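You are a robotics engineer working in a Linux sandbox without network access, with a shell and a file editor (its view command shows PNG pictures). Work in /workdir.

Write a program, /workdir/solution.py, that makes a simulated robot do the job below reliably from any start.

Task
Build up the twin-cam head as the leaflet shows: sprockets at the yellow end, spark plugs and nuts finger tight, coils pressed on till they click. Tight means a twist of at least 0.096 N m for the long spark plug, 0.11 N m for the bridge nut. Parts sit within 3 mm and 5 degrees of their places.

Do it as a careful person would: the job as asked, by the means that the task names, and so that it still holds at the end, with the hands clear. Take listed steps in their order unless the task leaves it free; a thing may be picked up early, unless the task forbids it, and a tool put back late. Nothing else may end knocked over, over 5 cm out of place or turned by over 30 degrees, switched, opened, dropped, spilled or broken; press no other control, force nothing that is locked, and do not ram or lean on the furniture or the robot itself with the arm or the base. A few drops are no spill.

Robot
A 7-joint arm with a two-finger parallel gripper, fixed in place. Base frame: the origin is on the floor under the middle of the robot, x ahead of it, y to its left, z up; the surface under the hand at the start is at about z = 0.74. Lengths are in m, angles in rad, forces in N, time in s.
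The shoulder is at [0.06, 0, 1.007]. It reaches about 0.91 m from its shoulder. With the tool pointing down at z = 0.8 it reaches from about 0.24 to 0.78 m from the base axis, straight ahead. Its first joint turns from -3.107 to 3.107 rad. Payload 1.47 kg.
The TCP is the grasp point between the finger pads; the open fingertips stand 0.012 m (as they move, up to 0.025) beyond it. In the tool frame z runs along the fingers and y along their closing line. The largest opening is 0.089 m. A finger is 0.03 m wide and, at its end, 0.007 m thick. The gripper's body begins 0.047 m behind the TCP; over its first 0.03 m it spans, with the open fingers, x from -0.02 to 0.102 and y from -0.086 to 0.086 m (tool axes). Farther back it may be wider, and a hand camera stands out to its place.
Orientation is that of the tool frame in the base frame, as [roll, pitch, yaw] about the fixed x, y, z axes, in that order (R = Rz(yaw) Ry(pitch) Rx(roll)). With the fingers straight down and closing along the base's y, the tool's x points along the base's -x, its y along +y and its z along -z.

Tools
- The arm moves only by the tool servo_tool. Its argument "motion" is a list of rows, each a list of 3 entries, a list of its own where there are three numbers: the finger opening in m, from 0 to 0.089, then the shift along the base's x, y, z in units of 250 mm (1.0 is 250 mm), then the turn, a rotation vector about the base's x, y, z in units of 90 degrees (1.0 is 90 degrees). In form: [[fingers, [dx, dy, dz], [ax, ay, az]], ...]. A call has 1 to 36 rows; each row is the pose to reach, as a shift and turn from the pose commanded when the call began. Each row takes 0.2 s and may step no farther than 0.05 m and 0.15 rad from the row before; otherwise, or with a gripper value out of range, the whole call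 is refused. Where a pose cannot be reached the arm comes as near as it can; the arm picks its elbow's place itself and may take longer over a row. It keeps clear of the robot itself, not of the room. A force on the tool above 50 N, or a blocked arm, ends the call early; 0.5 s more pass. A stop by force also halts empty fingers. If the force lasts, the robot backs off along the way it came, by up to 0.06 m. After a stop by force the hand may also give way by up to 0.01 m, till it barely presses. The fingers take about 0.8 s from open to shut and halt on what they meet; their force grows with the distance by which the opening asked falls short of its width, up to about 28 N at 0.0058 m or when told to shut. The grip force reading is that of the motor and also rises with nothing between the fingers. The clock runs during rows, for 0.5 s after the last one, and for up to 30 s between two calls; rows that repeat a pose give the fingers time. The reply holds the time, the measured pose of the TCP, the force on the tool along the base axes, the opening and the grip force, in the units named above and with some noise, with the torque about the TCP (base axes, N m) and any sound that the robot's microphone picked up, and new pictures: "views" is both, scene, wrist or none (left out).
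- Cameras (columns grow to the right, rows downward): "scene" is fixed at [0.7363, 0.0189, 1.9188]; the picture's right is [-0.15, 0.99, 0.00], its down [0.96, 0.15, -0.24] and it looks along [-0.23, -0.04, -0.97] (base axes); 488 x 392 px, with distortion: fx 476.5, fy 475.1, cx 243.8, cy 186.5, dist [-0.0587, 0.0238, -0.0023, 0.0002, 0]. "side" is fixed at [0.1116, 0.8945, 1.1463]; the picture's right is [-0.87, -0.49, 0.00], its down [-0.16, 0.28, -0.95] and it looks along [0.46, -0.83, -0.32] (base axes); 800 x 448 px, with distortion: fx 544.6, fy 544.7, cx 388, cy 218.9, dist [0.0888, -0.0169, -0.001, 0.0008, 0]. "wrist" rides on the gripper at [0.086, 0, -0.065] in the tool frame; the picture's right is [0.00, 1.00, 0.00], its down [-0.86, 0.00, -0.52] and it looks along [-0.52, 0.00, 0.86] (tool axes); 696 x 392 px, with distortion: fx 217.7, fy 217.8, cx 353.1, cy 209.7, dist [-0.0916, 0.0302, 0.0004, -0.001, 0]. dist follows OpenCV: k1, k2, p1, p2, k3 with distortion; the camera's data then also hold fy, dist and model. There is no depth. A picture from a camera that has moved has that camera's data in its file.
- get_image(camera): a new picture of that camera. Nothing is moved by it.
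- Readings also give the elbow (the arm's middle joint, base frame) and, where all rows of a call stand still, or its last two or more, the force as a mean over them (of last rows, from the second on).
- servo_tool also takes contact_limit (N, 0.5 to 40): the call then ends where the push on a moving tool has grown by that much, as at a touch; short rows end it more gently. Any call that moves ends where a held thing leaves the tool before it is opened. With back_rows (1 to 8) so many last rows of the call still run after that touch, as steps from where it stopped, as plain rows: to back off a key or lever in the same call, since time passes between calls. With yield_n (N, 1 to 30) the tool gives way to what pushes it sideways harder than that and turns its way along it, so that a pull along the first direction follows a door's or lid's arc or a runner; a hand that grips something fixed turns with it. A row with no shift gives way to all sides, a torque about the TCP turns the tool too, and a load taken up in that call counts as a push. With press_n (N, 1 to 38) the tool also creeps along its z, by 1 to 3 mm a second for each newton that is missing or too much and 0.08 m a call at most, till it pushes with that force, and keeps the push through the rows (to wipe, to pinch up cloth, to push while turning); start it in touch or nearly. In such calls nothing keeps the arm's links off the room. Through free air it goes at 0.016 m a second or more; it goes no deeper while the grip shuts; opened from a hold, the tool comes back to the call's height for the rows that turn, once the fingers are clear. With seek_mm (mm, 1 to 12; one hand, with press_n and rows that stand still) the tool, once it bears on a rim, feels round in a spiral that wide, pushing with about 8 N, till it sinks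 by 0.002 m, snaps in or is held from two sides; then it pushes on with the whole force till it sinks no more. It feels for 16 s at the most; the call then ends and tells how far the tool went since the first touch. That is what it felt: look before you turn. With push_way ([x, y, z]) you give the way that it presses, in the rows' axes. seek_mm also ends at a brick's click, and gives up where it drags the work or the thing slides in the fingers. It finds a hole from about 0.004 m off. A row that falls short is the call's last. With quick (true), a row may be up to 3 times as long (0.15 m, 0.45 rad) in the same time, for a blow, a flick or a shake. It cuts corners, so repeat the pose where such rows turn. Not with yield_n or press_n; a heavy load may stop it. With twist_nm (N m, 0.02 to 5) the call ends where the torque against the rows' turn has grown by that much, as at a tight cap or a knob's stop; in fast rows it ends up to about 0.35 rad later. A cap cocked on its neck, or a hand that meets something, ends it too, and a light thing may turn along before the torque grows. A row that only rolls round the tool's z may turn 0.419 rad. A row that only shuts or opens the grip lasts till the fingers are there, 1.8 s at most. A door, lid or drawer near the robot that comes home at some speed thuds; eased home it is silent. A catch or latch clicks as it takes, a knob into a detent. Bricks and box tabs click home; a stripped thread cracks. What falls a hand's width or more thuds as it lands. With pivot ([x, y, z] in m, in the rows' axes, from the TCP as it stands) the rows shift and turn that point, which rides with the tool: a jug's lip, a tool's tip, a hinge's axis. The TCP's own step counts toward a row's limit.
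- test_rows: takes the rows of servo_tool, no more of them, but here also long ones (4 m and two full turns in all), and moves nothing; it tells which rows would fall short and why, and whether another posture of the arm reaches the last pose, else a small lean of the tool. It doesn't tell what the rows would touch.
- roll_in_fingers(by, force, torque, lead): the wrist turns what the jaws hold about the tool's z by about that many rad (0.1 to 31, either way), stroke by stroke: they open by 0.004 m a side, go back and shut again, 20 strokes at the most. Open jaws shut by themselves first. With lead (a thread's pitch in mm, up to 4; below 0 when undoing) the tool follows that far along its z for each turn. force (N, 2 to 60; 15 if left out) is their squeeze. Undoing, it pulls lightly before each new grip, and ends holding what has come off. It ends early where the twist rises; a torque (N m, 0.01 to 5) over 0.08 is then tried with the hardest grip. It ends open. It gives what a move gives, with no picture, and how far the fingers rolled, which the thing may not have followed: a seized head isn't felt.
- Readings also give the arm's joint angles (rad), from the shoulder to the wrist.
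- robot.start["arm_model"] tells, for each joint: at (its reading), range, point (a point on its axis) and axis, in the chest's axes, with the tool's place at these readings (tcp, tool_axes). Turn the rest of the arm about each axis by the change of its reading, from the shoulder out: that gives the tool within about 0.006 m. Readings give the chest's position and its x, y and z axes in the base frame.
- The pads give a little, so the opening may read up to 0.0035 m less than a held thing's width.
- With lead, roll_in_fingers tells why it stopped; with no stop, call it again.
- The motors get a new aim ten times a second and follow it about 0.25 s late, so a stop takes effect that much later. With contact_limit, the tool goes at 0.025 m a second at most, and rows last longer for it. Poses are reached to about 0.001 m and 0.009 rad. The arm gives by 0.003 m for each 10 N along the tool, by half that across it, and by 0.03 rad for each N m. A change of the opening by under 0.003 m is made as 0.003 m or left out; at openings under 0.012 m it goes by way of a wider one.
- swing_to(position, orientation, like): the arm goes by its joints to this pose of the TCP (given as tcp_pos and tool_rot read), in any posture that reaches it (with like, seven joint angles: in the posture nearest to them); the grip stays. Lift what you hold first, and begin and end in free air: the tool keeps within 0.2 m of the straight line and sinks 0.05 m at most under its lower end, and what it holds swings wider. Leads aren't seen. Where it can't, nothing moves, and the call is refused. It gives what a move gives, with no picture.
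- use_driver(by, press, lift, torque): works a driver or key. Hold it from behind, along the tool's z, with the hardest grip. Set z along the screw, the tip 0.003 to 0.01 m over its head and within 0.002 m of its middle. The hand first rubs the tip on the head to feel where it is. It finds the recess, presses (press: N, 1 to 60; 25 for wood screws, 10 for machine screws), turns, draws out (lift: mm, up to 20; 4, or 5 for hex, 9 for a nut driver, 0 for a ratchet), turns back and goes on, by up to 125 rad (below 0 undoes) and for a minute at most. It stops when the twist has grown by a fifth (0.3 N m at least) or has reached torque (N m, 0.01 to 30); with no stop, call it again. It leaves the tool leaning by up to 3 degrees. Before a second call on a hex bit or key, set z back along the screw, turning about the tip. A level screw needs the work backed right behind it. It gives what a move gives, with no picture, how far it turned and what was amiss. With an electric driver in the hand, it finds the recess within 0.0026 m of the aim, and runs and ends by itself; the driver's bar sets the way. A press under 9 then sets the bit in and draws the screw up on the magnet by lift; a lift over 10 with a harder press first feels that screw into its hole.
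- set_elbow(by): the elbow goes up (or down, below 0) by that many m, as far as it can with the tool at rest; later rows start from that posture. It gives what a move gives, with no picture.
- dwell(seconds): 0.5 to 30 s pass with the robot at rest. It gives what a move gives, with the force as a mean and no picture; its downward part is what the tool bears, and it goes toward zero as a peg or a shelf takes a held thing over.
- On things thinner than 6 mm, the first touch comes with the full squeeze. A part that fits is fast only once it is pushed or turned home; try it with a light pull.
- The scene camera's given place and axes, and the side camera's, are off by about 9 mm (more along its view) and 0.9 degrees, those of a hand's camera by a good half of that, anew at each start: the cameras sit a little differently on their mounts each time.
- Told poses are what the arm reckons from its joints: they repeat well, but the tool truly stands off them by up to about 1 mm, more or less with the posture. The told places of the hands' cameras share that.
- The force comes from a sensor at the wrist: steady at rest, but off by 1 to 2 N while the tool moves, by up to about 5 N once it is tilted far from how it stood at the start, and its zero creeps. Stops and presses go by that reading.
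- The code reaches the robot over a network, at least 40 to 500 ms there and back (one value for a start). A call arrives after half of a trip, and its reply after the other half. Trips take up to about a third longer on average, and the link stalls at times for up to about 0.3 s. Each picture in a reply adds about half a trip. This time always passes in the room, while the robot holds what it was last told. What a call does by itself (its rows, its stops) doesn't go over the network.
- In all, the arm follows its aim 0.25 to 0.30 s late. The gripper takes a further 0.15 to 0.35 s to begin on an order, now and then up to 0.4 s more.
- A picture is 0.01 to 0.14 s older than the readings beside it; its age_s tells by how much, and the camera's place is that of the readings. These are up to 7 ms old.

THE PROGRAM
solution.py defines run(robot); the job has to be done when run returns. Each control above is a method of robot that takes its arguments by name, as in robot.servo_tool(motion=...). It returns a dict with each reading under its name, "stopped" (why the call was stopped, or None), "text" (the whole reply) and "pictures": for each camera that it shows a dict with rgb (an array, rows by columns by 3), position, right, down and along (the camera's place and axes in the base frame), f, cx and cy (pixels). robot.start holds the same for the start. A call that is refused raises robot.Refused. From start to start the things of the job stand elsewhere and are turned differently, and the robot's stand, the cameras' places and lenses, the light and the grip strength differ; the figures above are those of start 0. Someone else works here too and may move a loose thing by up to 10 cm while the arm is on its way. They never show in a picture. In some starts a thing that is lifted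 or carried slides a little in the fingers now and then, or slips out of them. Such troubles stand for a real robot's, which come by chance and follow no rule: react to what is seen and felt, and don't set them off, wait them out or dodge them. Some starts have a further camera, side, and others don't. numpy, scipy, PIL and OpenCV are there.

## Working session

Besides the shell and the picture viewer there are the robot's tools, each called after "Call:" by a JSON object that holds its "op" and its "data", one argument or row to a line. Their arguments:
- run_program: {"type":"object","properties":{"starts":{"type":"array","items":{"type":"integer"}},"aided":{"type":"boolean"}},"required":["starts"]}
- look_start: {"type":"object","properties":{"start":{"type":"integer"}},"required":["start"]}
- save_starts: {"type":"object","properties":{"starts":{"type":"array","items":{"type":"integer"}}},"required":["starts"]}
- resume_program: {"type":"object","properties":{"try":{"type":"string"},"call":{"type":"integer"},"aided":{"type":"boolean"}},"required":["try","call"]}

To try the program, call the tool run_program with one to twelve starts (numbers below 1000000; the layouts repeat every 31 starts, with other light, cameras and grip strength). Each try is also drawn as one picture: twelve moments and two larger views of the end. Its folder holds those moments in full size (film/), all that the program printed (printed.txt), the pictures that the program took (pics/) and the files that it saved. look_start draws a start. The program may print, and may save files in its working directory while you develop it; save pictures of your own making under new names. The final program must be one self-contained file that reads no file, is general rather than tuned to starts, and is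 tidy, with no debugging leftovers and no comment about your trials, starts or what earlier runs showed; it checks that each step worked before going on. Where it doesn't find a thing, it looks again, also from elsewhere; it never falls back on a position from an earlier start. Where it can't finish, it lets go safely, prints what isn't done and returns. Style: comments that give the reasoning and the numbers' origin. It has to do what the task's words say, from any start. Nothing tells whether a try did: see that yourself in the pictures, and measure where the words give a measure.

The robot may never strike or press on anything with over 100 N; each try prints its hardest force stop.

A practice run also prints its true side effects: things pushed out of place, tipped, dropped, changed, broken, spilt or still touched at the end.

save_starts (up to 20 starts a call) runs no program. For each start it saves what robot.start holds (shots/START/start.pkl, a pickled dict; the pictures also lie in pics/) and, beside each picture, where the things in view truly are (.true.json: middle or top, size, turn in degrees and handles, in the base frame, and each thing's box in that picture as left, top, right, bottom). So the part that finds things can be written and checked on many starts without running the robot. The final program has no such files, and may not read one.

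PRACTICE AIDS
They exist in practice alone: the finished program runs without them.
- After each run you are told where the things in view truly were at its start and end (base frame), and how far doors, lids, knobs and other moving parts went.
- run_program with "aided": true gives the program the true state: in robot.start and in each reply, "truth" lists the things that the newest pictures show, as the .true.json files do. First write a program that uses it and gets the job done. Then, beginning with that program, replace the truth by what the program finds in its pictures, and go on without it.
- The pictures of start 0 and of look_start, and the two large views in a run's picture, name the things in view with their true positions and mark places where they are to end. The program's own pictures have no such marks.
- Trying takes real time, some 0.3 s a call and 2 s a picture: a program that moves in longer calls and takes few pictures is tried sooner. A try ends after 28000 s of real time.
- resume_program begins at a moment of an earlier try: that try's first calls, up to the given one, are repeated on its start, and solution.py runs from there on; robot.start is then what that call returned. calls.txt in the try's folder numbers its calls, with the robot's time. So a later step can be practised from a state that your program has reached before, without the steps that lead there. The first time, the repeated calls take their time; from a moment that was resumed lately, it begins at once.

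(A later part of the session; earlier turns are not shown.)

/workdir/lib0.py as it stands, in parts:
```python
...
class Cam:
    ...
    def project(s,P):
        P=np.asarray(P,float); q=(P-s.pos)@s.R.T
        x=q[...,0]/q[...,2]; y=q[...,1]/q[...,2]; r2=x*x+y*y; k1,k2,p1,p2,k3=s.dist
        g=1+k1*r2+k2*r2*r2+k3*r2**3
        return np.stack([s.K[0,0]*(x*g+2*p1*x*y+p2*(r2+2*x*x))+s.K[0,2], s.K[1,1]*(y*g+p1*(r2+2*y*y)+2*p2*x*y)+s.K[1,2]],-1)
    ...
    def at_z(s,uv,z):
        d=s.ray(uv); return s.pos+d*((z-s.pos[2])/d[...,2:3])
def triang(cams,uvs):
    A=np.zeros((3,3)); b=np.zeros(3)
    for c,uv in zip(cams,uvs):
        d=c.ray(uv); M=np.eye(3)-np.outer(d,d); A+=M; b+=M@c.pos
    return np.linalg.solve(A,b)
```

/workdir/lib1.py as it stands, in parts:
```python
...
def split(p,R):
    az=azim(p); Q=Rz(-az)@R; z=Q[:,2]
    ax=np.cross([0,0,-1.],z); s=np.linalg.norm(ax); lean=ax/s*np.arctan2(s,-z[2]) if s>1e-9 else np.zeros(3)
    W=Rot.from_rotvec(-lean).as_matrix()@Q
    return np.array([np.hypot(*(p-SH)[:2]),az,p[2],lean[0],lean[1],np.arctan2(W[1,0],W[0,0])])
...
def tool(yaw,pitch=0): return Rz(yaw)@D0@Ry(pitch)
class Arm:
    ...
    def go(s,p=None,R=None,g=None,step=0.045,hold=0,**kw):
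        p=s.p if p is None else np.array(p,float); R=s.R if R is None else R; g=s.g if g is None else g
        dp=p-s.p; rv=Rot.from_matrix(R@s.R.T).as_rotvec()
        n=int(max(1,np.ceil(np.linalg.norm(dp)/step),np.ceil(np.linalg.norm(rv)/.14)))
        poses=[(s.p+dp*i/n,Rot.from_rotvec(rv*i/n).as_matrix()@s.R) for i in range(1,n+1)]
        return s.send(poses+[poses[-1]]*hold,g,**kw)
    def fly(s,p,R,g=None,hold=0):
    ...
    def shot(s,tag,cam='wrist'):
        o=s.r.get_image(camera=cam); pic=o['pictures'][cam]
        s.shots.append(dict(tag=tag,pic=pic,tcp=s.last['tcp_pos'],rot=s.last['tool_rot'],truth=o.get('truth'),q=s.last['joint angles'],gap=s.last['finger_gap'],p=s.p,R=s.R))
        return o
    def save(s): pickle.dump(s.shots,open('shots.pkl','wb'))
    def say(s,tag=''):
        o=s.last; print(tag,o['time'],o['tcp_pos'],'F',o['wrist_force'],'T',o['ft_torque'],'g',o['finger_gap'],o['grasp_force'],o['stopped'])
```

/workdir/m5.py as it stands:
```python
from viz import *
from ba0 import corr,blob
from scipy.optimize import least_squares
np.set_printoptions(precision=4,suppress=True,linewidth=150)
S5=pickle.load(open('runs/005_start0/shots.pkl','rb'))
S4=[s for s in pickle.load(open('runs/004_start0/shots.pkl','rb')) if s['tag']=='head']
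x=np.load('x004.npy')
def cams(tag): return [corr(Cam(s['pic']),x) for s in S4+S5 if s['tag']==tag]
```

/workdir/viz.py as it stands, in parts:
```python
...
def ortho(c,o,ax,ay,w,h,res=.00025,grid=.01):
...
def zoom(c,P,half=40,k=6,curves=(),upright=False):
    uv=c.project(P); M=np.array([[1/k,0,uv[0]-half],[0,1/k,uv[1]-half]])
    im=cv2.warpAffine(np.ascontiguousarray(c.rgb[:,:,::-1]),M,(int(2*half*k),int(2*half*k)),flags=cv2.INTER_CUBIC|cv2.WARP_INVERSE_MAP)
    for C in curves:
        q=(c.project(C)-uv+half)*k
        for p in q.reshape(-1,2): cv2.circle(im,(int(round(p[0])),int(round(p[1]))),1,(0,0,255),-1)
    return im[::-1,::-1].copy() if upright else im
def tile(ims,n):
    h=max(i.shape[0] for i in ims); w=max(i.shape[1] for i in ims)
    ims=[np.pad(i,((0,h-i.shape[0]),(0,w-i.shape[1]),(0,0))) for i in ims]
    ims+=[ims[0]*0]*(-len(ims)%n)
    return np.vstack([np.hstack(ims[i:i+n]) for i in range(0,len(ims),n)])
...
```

View /workdir/v/a.png

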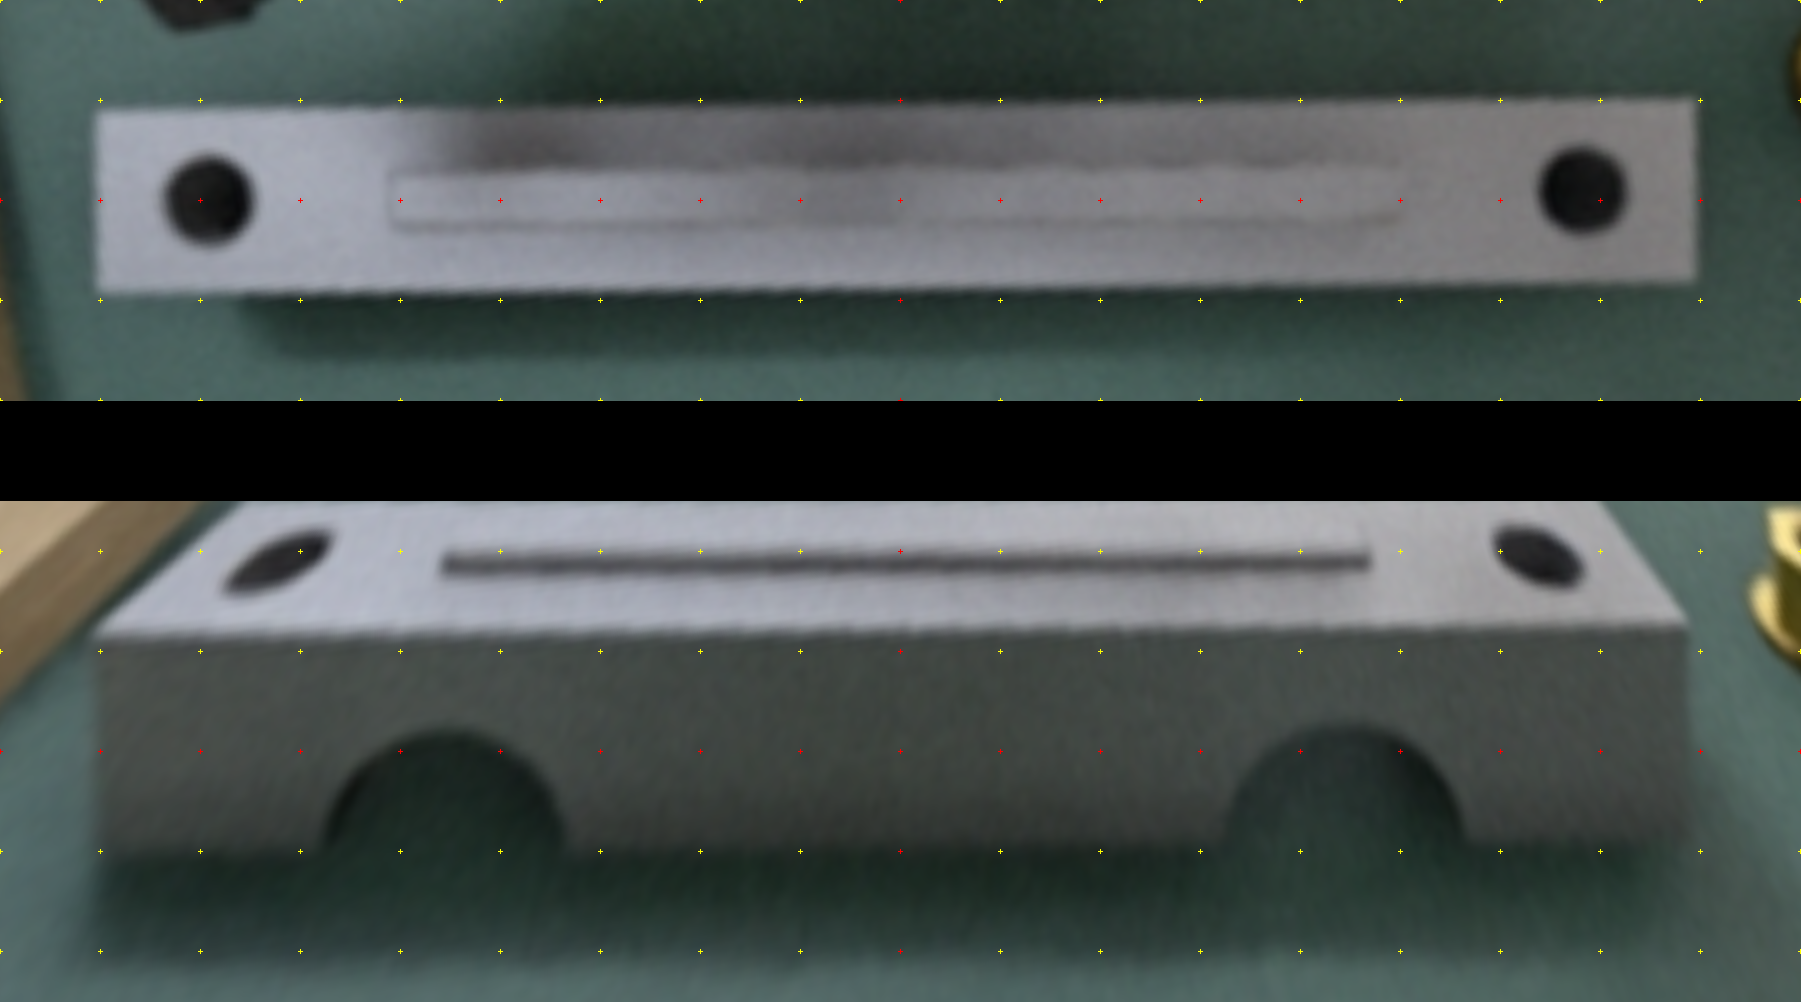

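View /workdir/v/b.png

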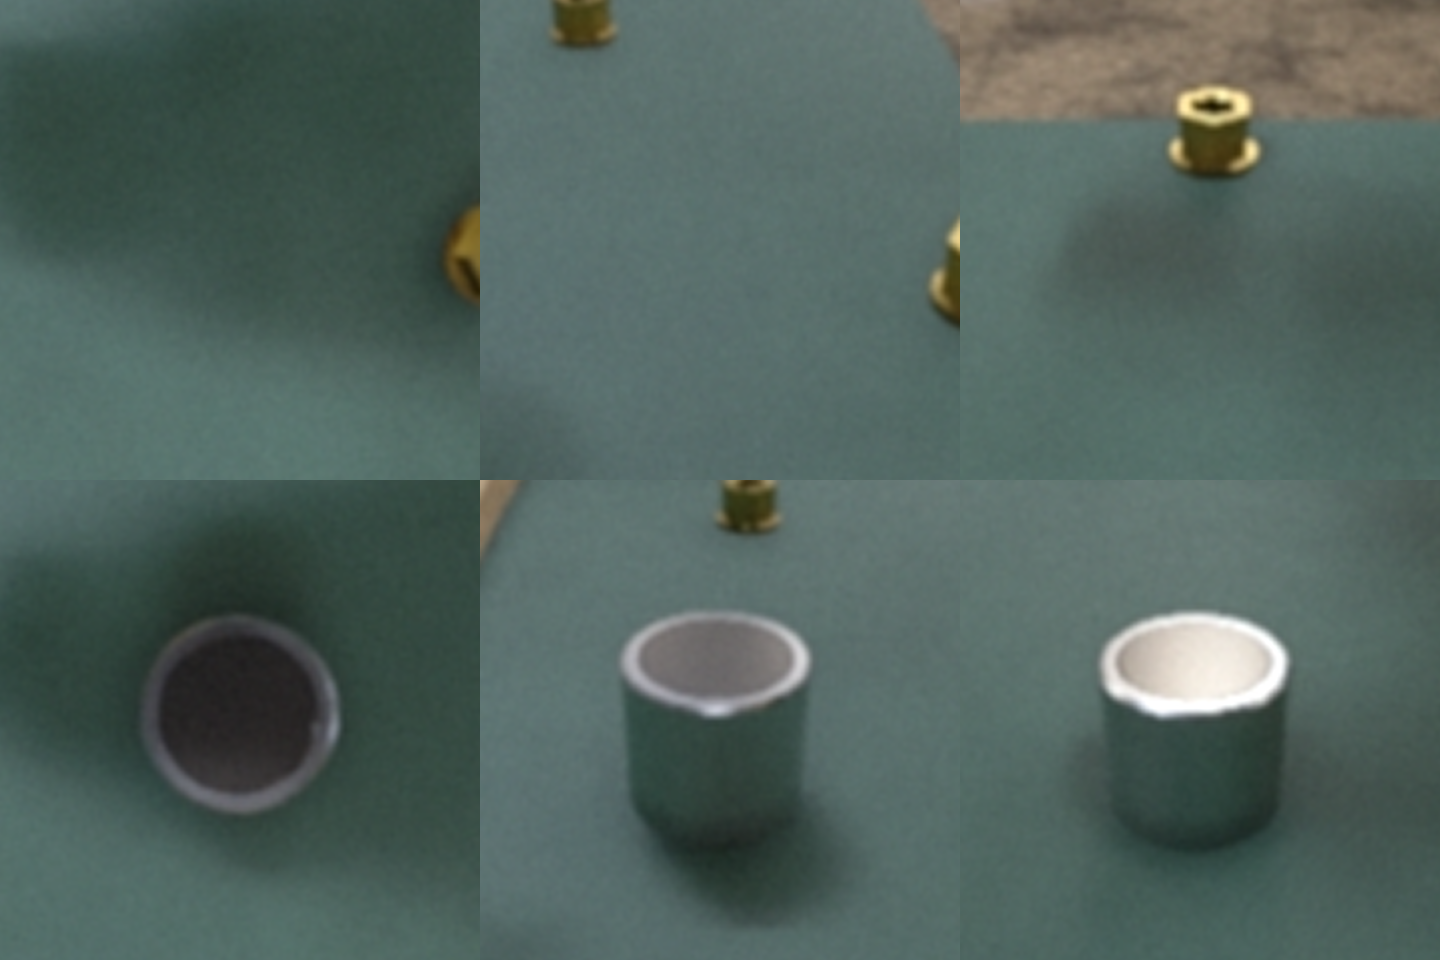

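```bash
cd /workdir; python3 -c "
from m5 import *
Z=np.array([0,0,1.]); X=np.array([1.,0,0]); Y=np.array([0,1.,0])
def face(c,p):
    d=np.array(p)-c.pos; d[2]=0; d/=np.linalg.norm(d); return np.cross(d,Z)
N=cams('nut'); P=cams('plug')
n=N[2].at_z(N[2].project([.39,.4,.75])+np.array([(240-254)/4,(240-104)/4]),.755); print(n)
u=N[2].project([.39,.4,.75])+np.array([(240-254)/4,(240-104)/4])
for z in (.75,.755,.76): print(N[2].at_z(u,z),N[0].project(N[2].at_z(u,z)))
ims=[zoom(c,n,30,8,upright=True) for c in N]
p=np.array([.461,-.213,.788])
a=tile([ortho(c,p,face(c,p),Z,.04,.1,.00012) for c in P[1:]],3)
cv2.imwrite('v/a.png',np.hstack([a,np.pad(tile(ims[:2],1),((0,0),(0,0),(0,0)))[:a.shape[0]]]))
K=cams('coil'); K2=cams('coil2')
cv2.imwrite('v/b.png',tile([zoom(c,[.362,-.318,.76],90,2.6,upright=True) for c in K]+[zoom(c,[.418,-.45,.76],90,2.6,upright=True) for c in K2],4))
"
```

```text
[0.353  0.4025 0.755 ]
[0.3428 0.4027 0.75  ] [275.2064 202.4781]
[0.353  0.4025 0.755 ] [289.0227 202.5602]
[0.3632 0.4024 0.76  ] [304.0917 202.6558]
```

View /workdir/v/a.png

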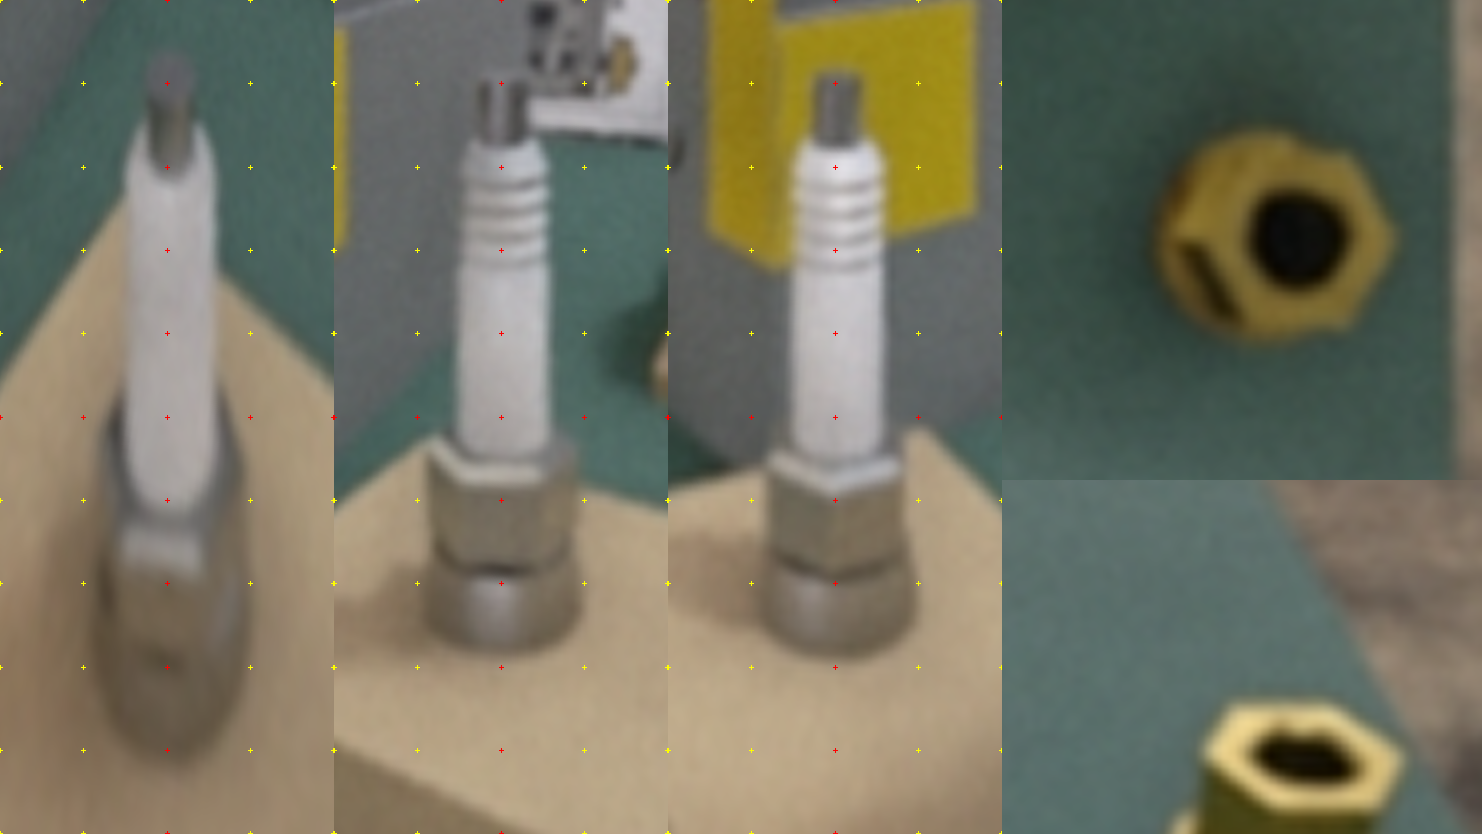

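View /workdir/v/b.png

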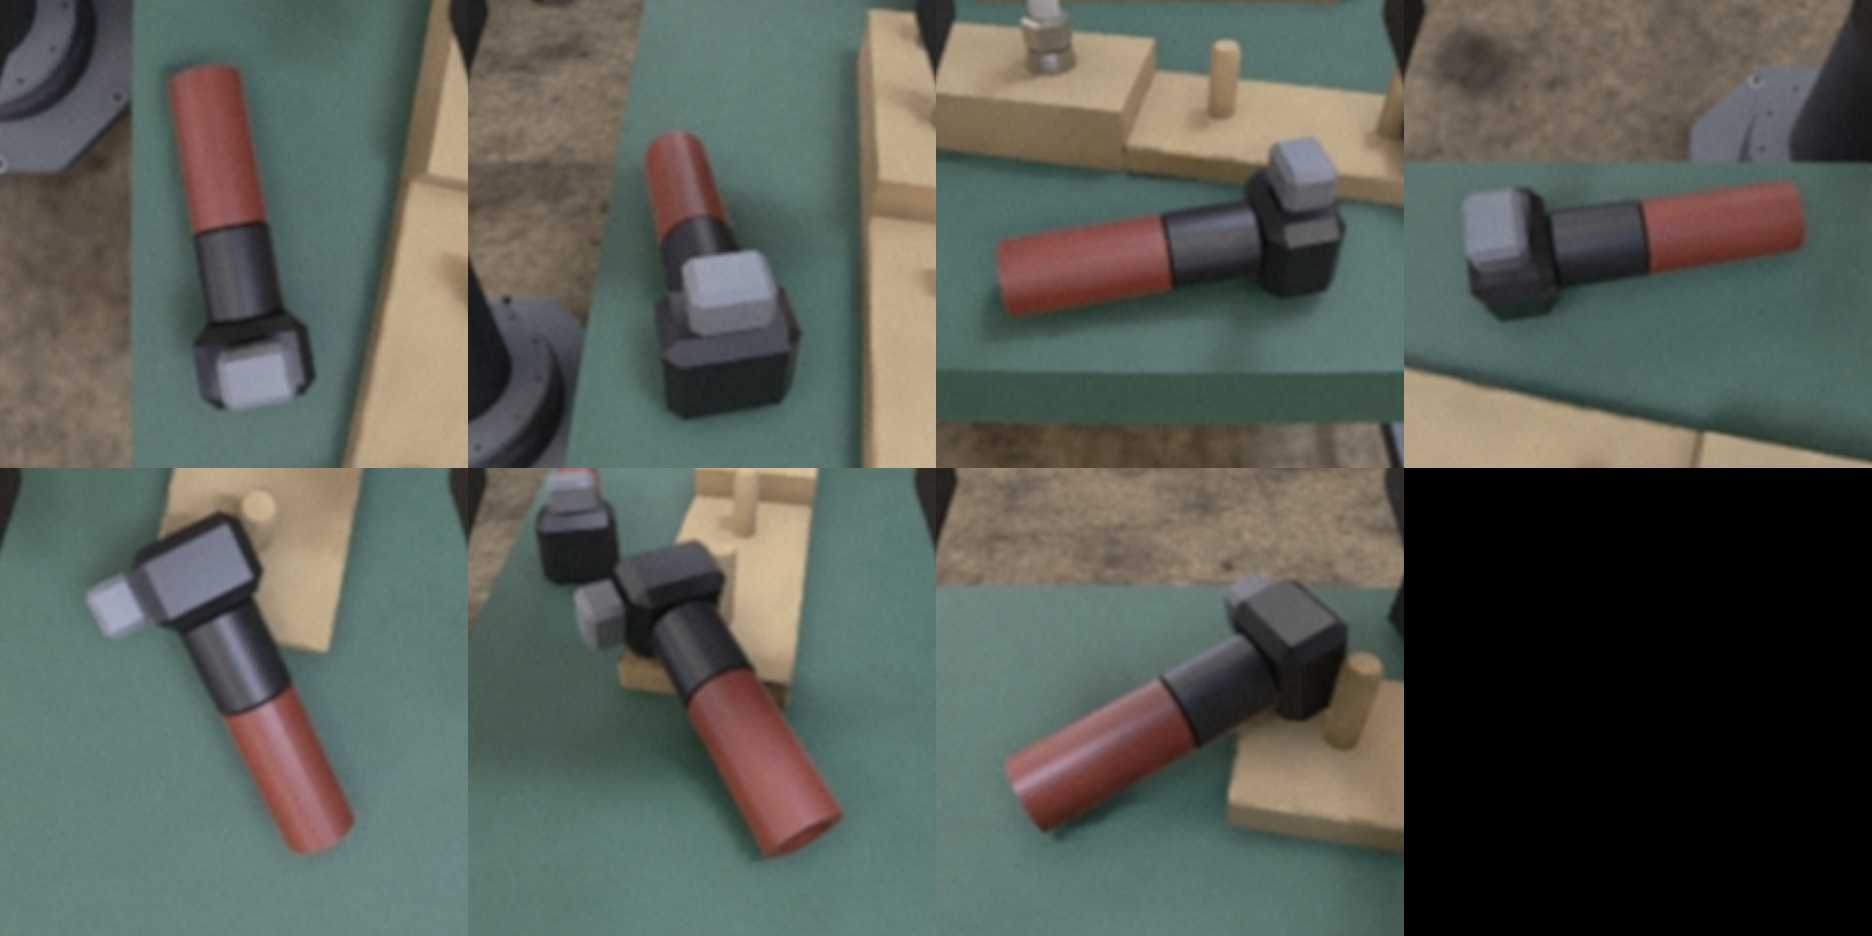

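```bash
cd /workdir; python3 -c "
from m5 import *
Z=np.array([0,0,1.]); X=np.array([1.,0,0]); Y=np.array([0,1.,0])
def face(c,p):
    d=np.array(p)-c.pos; d[2]=0; d/=np.linalg.norm(d); return np.cross(d,Z)
N=cams('nut'); K=cams('coil'); K2=cams('coil2')
n0=np.array([.353,.4025,.755])
def unz(c,p,px,half,k): return c.project(p)+(half*k-1-np.array(px))/k-half
top=triang(N,[unz(N[0],n0,(1299-1002,239),30,8),unz(N[1],n0,(1304-1002,758-480),30,8),N[2].project([.39,.4,.75])+np.array([(239-254)/4,(239-104)/4])]); print(top)
ims=[ortho(N[0],top,X,Y,.03,.03,.0001,.005),ortho(N[0],top*[1,1,0]+[0,0,.742],X,Y,.03,.03,.0001,.005),ortho(N[1],top*[1,1,0]+[0,0,.75],face(N[1],top),Z,.03,.03,.0001,.005)]
ax=Rz(np.radians(-170))@np.array([0,-1.,0])*-1; ax=np.array([.174,-.985,0])
ims2=[ortho(K[0],[.362,-.318,.754],ax,np.cross(Z,ax),.11,.05,.000125),ortho(K[2],[.362,-.318,.754],ax,Z,.11,.07,.000125)]
ax=np.array([-.454,.891,0])*np.sin(np.radians(76))+Z*np.cos(np.radians(76)); ay=np.cross(Z,ax); ay/=np.linalg.norm(ay)
ims2+=[ortho(K2[0],[.418,-.45,.762],ax,ay,.11,.06,.000125),tile(ims,3)]
cv2.imwrite('v/a.png',tile(ims2,2))
C=cams('cam')
cv2.imwrite('v/b.png',tile([ortho(C[5],[.614,-.39,.783],-Y,X,.14,.08,.00015),ortho(C[6],[.614,-.27,.783],-Y,X,.14,.08,.00015),cv2.resize(C[1].rgb[::-1,::-1,::-1],None,fx=1.34,fy=1.34),cv2.resize(C[3].rgb[::-1,::-1,::-1],None,fx=1.34,fy=1.34),cv2.resize(C[4].rgb[::-1,::-1,::-1],None,fx=1.34,fy=1.34),ortho(C[7],[.704,-.39,.783],-Y,X,.14,.08,.00015)],2))
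"
```

```text
[0.3269 0.4134 0.7411]
```

View /workdir/v/a.png

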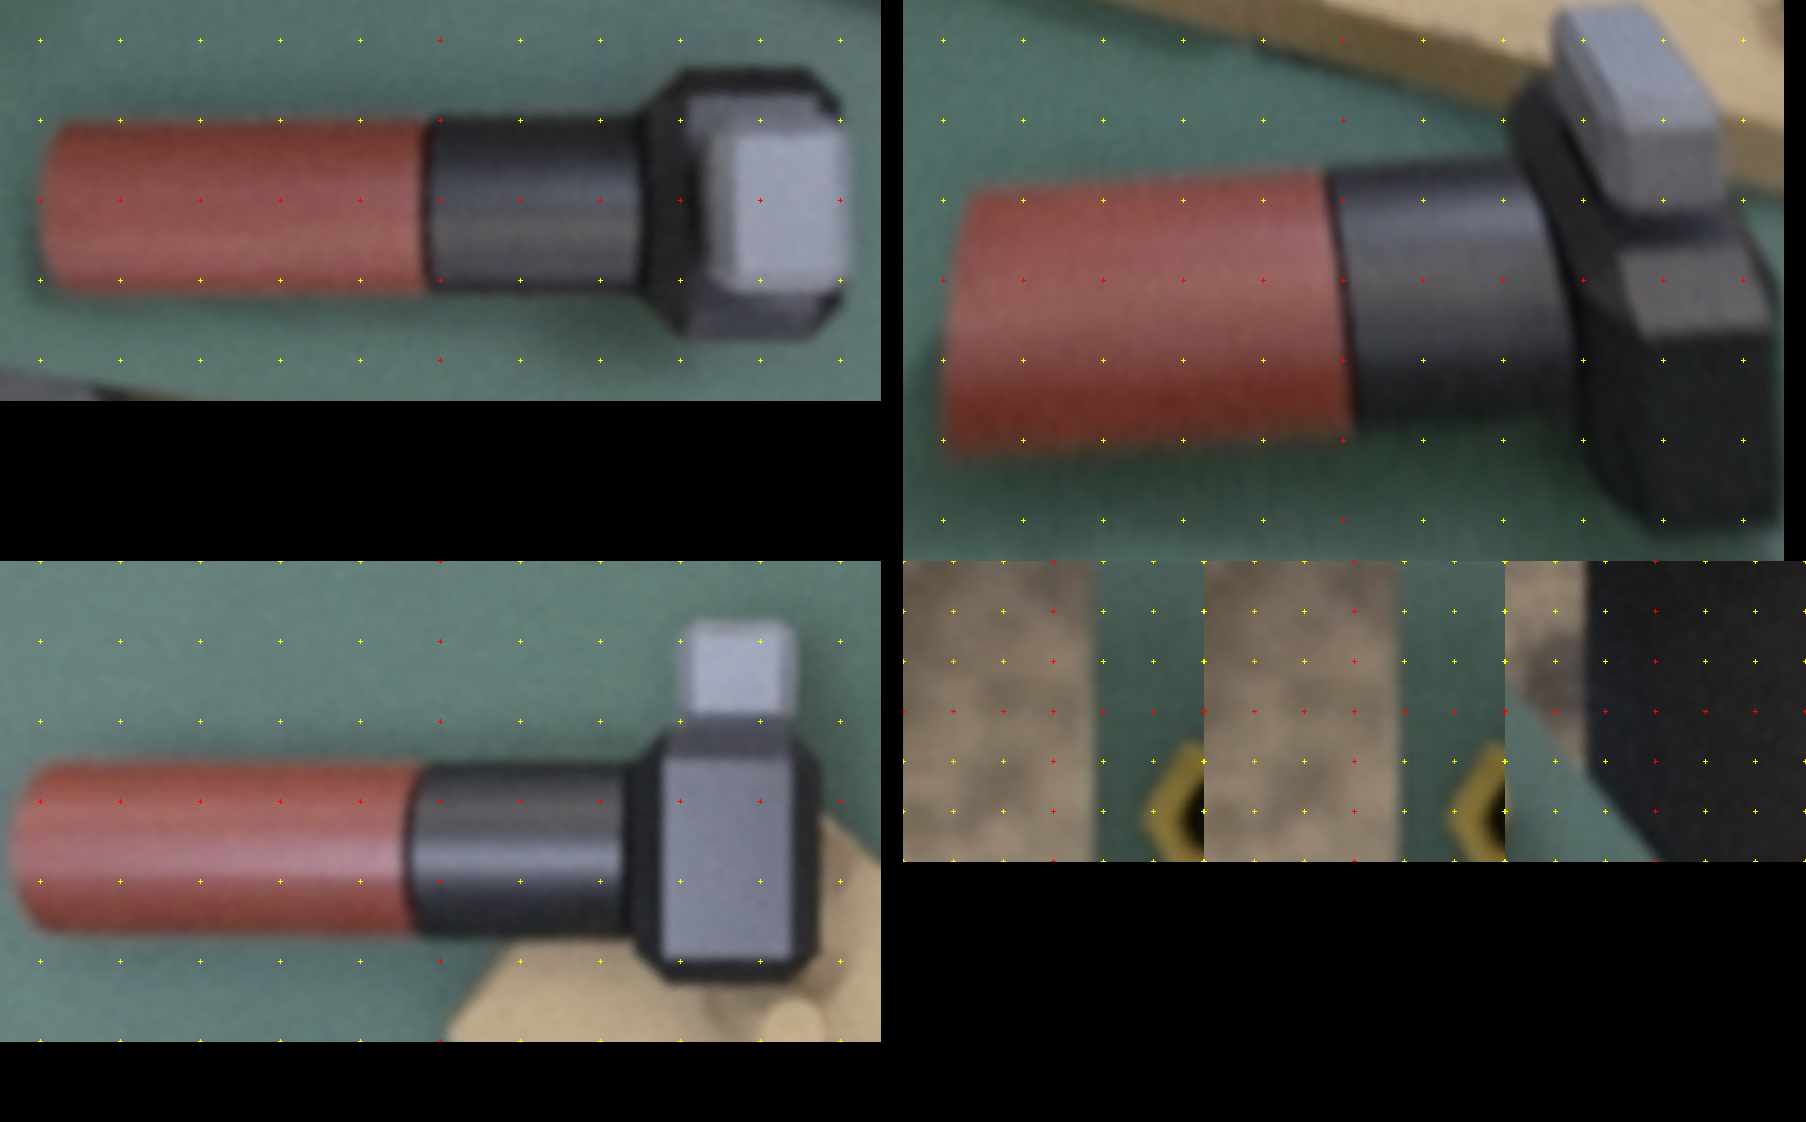

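View /workdir/v/b.png

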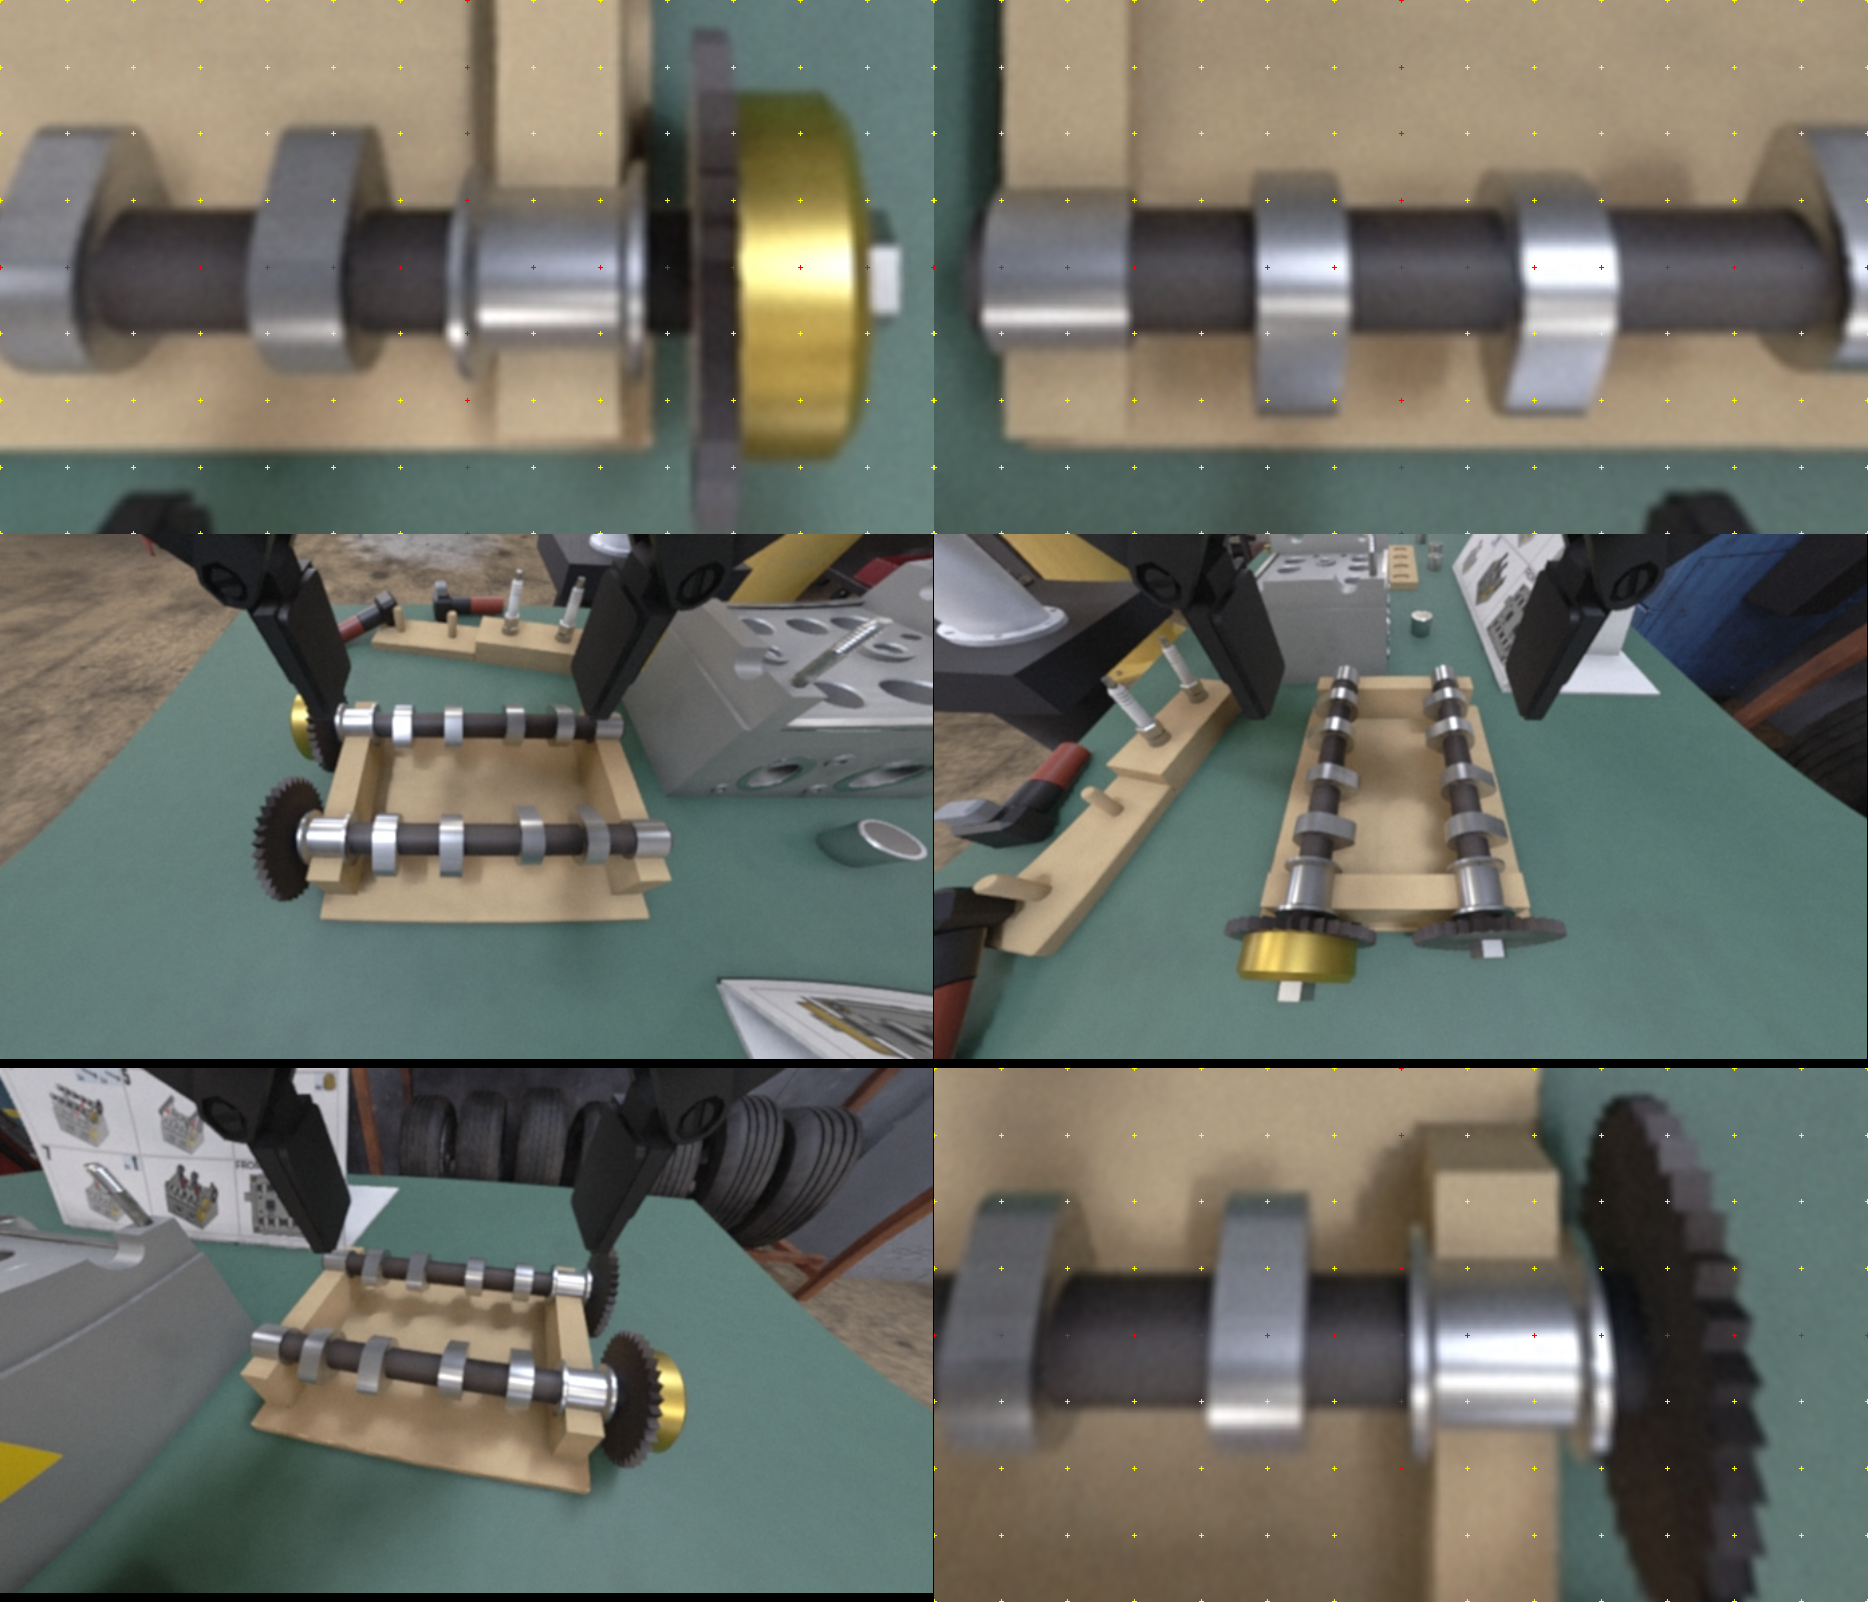

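```bash
cd /workdir; python3 -c "
from m5 import *
Z=np.array([0,0,1.]); X=np.array([1.,0,0]); Y=np.array([0,1.,0])
def face(c,p):
    d=np.array(p)-c.pos; d[2]=0; d/=np.linalg.norm(d); return np.cross(d,Z)
N=cams('nut')
n0=np.array([.353,.4025,.755])
def unz(c,p,px,half,k): return c.project(p)+(half*k-1-np.array(px))/k-half
top=triang(N[:2],[unz(N[0],n0,(1299-1002,239),30,8),unz(N[1],n0,(1304-1002,758-480),30,8)]); print(top)
ims=[ortho(N[0],top,X,Y,.03,.03,.0001,.005),ortho(N[0],top*[1,1,0]+[0,0,.742],X,Y,.03,.03,.0001,.005),ortho(N[1],top*[1,1,0]+[0,0,.75],face(N[1],top),Z,.03,.03,.0001,.005)]
cv2.imwrite('v/a.png',tile(ims,3))
"
cat > solution.py <<'E'
import sys,os
sys.path.insert(0,'/workdir')
from lib1 import *
def extra(o):
    return [l for l in o['text'].split('\n') if l.split(':')[0] not in ('time','tcp_pos','tool_rot','wrist_force','ft_torque','finger_gap','grasp_force','joint angles','elbow','chest position','chest axes',"joints allow a turn about the tool's z of")]
def run(robot):
    a=Arm(robot); r=np.radians
    a.fly([.461,-.213,.92],tool(r(-90)),g=.04,hold=1)
    a.go([.4613,-.213,.814],step=.02,hold=1); a.say('down')
    a.go(g=0); a.say('grip'); a.shot('pl')
    a.go([.4613,-.213,.95],step=.02); a.say('up'); a.shot('pl')
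    a.fly([.5697,-.0905,.95],tool(r(0)),hold=1); a.say()
    a.go([.5697,-.0905,.825+.067+.003],step=.02,hold=1); a.say('above'); a.shot('pl')
    o=a.go([.5697,-.0905,.825+.067-.02],contact_limit=5); a.say('touch'); print(extra(o)); a.shot('pl')
    for i in range(4):
        o=robot.roll_in_fingers(by=12,lead=1.25,torque=.15); a.last=o; a.say('roll'); print(o['tool_rot'],o['joint angles'],extra(o),[k for k in o.keys()][10:]); a.shot('pl')
    a.save()
E
```

```text
[0.3299 0.4213 0.7453]
```

View /workdir/v/a.png

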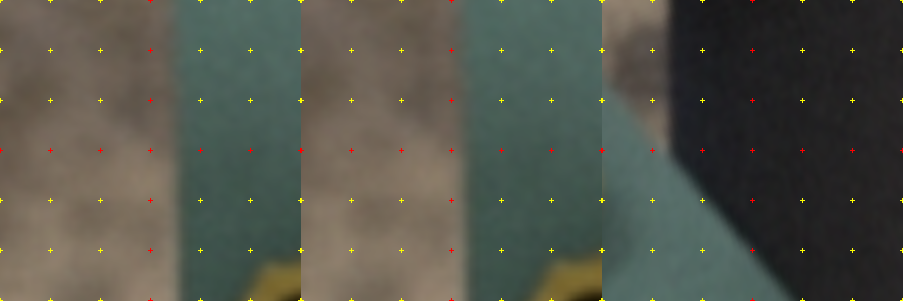

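Call:
{"op": "run_program", "data": {
  "starts": [0]
}}

```text
start 0: the program ran to its end; ended at 28 s after 20 calls; force stops 0; side effects: none; picture: runs/006_start0/film.png
truly, at the start (base frame, m): bucket tappet middle [0.533, 0.255, 0.753], turned 155.0 degrees; bucket tappet middle [0.596, 0.421, 0.753], turned -119.0 degrees; bucket tappet middle [0.74, 0.245, 0.753], turned -10.0 degrees; bucket tappet middle [0.521, 0.437, 0.753], turned -101.0 degrees; bucket tappet middle [0.749, 0.332, 0.753], turned 41.0 degrees; bucket tappet middle [0.398, -0.013, 0.753], turned -34.0 degrees; bucket tappet middle [0.724, 0.45, 0.753], turned 107.0 degrees; bucket tappet middle [0.696, -0.037, 0.753], turned 117.0 degrees; inlet camshaft middle [0.614, -0.33, 0.783], turned -90.0 degrees; exhaust camshaft middle [0.704, -0.321, 0.783], turned -90.0 degrees; cam bridge middle [0.437, 0.123, 0.752], turned -106.0 degrees; cam bridge middle [0.476, 0.196, 0.752], turned 80.0 degrees; long spark plug middle [0.461, -0.213, 0.788], turned -101.0 degrees; long spark plug middle [0.45, -0.272, 0.788], turned -101.0 degrees; pencil coil middle [0.362, -0.318, 0.76], turned -170.0 degrees; pencil coil middle [0.418, -0.45, 0.762], turned -63.0 degrees
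truly, at the end (base frame, m): bucket tappet middle [0.533, 0.255, 0.753], turned 155.0 degrees; bucket tappet middle [0.596, 0.421, 0.753], turned -119.0 degrees; bucket tappet middle [0.74, 0.245, 0.753], turned -10.0 degrees; bucket tappet middle [0.521, 0.437, 0.753], turned -101.0 degrees; bucket tappet middle [0.749, 0.332, 0.753], turned 41.0 degrees; bucket tappet middle [0.398, -0.013, 0.753], turned -34.0 degrees; bucket tappet middle [0.724, 0.45, 0.753], turned 107.0 degrees; bucket tappet middle [0.696, -0.037, 0.753], turned 117.0 degrees; inlet camshaft middle [0.614, -0.33, 0.783], turned -90.0 degrees; exhaust camshaft middle [0.704, -0.321, 0.783], turned -90.0 degrees; cam bridge middle [0.437, 0.123, 0.752], turned -106.0 degrees; cam bridge middle [0.476, 0.196, 0.752], turned 80.0 degrees; long spark plug middle [0.462, -0.213, 0.788], turned -105.0 degrees; long spark plug middle [0.45, -0.272, 0.788], turned -101.0 degrees; pencil coil middle [0.362, -0.318, 0.76], turned -170.0 degrees; pencil coil middle [0.418, -0.45, 0.762], turned -63.0 degrees
down 10.2 [0.4612, -0.2135, 0.8136] F [-0.1, 0.2, 0.2] T [-0.02, 0.0, 0.0] g 0.0404 0.0 None
grip 11.8 [0.4612, -0.2135, 0.8137] F [0.0, 0.1, 0.1] T [-0.03, 0.0, 0.0] g 0.0104 28.0 None
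up 13.1 [0.4609, -0.213, 0.8895] F [-0.1, 0.4, -0.1] T [-0.06, 0.0, 0.01] g 0.0 20.9 stopped in row 4: the held thing left the tool; the commanded pose is now the measured one
 16.4 [0.5694, -0.0906, 0.9502] F [-0.1, 0.1, 0.0] T [-0.01, -0.02, 0.0] g 0.0 20.6 None
above 17.8 [0.569, -0.0907, 0.8949] F [0.1, 0.1, 0.0] T [-0.02, 0.03, 0.01] g 0.0 20.4 None
touch 19.4 [0.5695, -0.0906, 0.8719] F [0.1, 0.0, 0.3] T [0.0, 0.01, 0.0] g 0.0 20.7 None
[]
roll 21.6 [0.5696, -0.0905, 0.8722] F [0.4, 0.1, -0.1] T [-0.01, 0.05, 0.0] g 0.0 20.4 the jaws are shut, and hold nothing
[3.14, -0.002, -0.003] [0.318, 0.304, -0.527, 1.99, 0.192, 0.895, -0.307] ['mean force: [0.24, -0.01, 0.03]', 'fingers rolled: 0.0', 'strokes: 0', 'stopped: the jaws are shut, and hold nothing'] ['joint angles', 'elbow', 'chest position', 'chest axes', 'fingers rolled', 'strokes', 'pictures']
roll 23.7 [0.5696, -0.0905, 0.8722] F [0.3, 0.1, 0.1] T [-0.01, 0.06, 0.0] g 0.0 20.9 the jaws are shut, and hold nothing
[3.14, -0.002, -0.003] [0.318, 0.304, -0.527, 1.99, 0.192, 0.895, -0.307] ['mean force: [0.22, 0.0, 0.05]', 'fingers rolled: 0.0', 'strokes: 0', 'stopped: the jaws are shut, and hold nothing'] ['joint angles', 'elbow', 'chest position', 'chest axes', 'fingers rolled', 'strokes', 'pictures']
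roll 25.9 [0.5696, -0.0906, 0.8722] F [0.2, -0.2, 0.2] T [0.02, 0.03, 0.0] g 0.0 20.6 the jaws are shut, and hold nothing
[3.14, -0.002, -0.003] [0.318, 0.304, -0.527, 1.99, 0.192, 0.895, -0.307] ['mean force: [0.22, 0.0, 0.04]', 'fingers rolled: 0.0', 'strokes: 0', 'stopped: the jaws are shut, and hold nothing'] ['joint angles', 'elbow', 'chest position', 'chest axes', 'fingers rolled', 'strokes', 'pictures']
roll 28.1 [0.5696, -0.0905, 0.8722] F [0.3, -0.1, 0.1] T [0.02, 0.05, -0.01] g 0.0 20.5 the jaws are shut, and hold nothing
[3.14, -0.002, -0.003] [0.318, 0.304, -0.527, 1.99, 0.192, 0.895, -0.307] ['mean force: [0.24, 0.01, 0.03]', 'fingers rolled: 0.0', 'strokes: 0', 'stopped: the jaws are shut, and hold nothing'] ['joint angles', 'elbow', 'chest position', 'chest axes', 'fingers rolled', 'strokes', 'pictures']
```

```bash
cd /workdir; cat >> lib1.py <<'E'
def extra(o):
    return [l for l in o['text'].split('\n') if l.split(':')[0] not in ('time','tcp_pos','tool_rot','wrist_force','ft_torque','finger_gap','grasp_force','joint angles','elbow','chest position','chest axes',"joints allow a turn about the tool's z of",'fingers rolled','strokes')]
E
cat > solution.py <<'E'
import sys,os
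sys.path.insert(0,'/workdir')
from lib1 import *
def run(robot):
    a=Arm(robot); r=np.radians
    a.fly([.461,-.213,.92],tool(r(-90)),g=.04,hold=1)
    a.go([.4613,-.213,.814],step=.02,hold=1); a.say('down')
    a.go(g=0); a.say('grip'); a.shot('pl')
    for dz in (.002,.005,.01,.02,.04,.07,.1):
        o=a.go([.4613,-.213,.814+dz],step=.005); a.say('up'); print(extra(o))
        if o['stopped']: break
    a.shot('pl')
    a.fly([.5697,-.0905,.95],tool(r(0)),hold=1); a.say()
    a.go([.5697,-.0905,.825+.067+.003],step=.02,hold=1); a.say('above'); a.shot('pl')
    o=a.go([.5697,-.0905,.825+.067-.02],contact_limit=5); a.say('touch'); print(extra(o)); a.shot('pl')
    for i in range(4):
        o=robot.roll_in_fingers(by=12,lead=1.25,torque=.15); a.last=o; a.say('roll'); print(o['tool_rot'],o['fingers rolled'],o['strokes'],extra(o)); a.shot('pl')
        if o['stopped']: break
    a.save()
E
```

```text
(no output)
```

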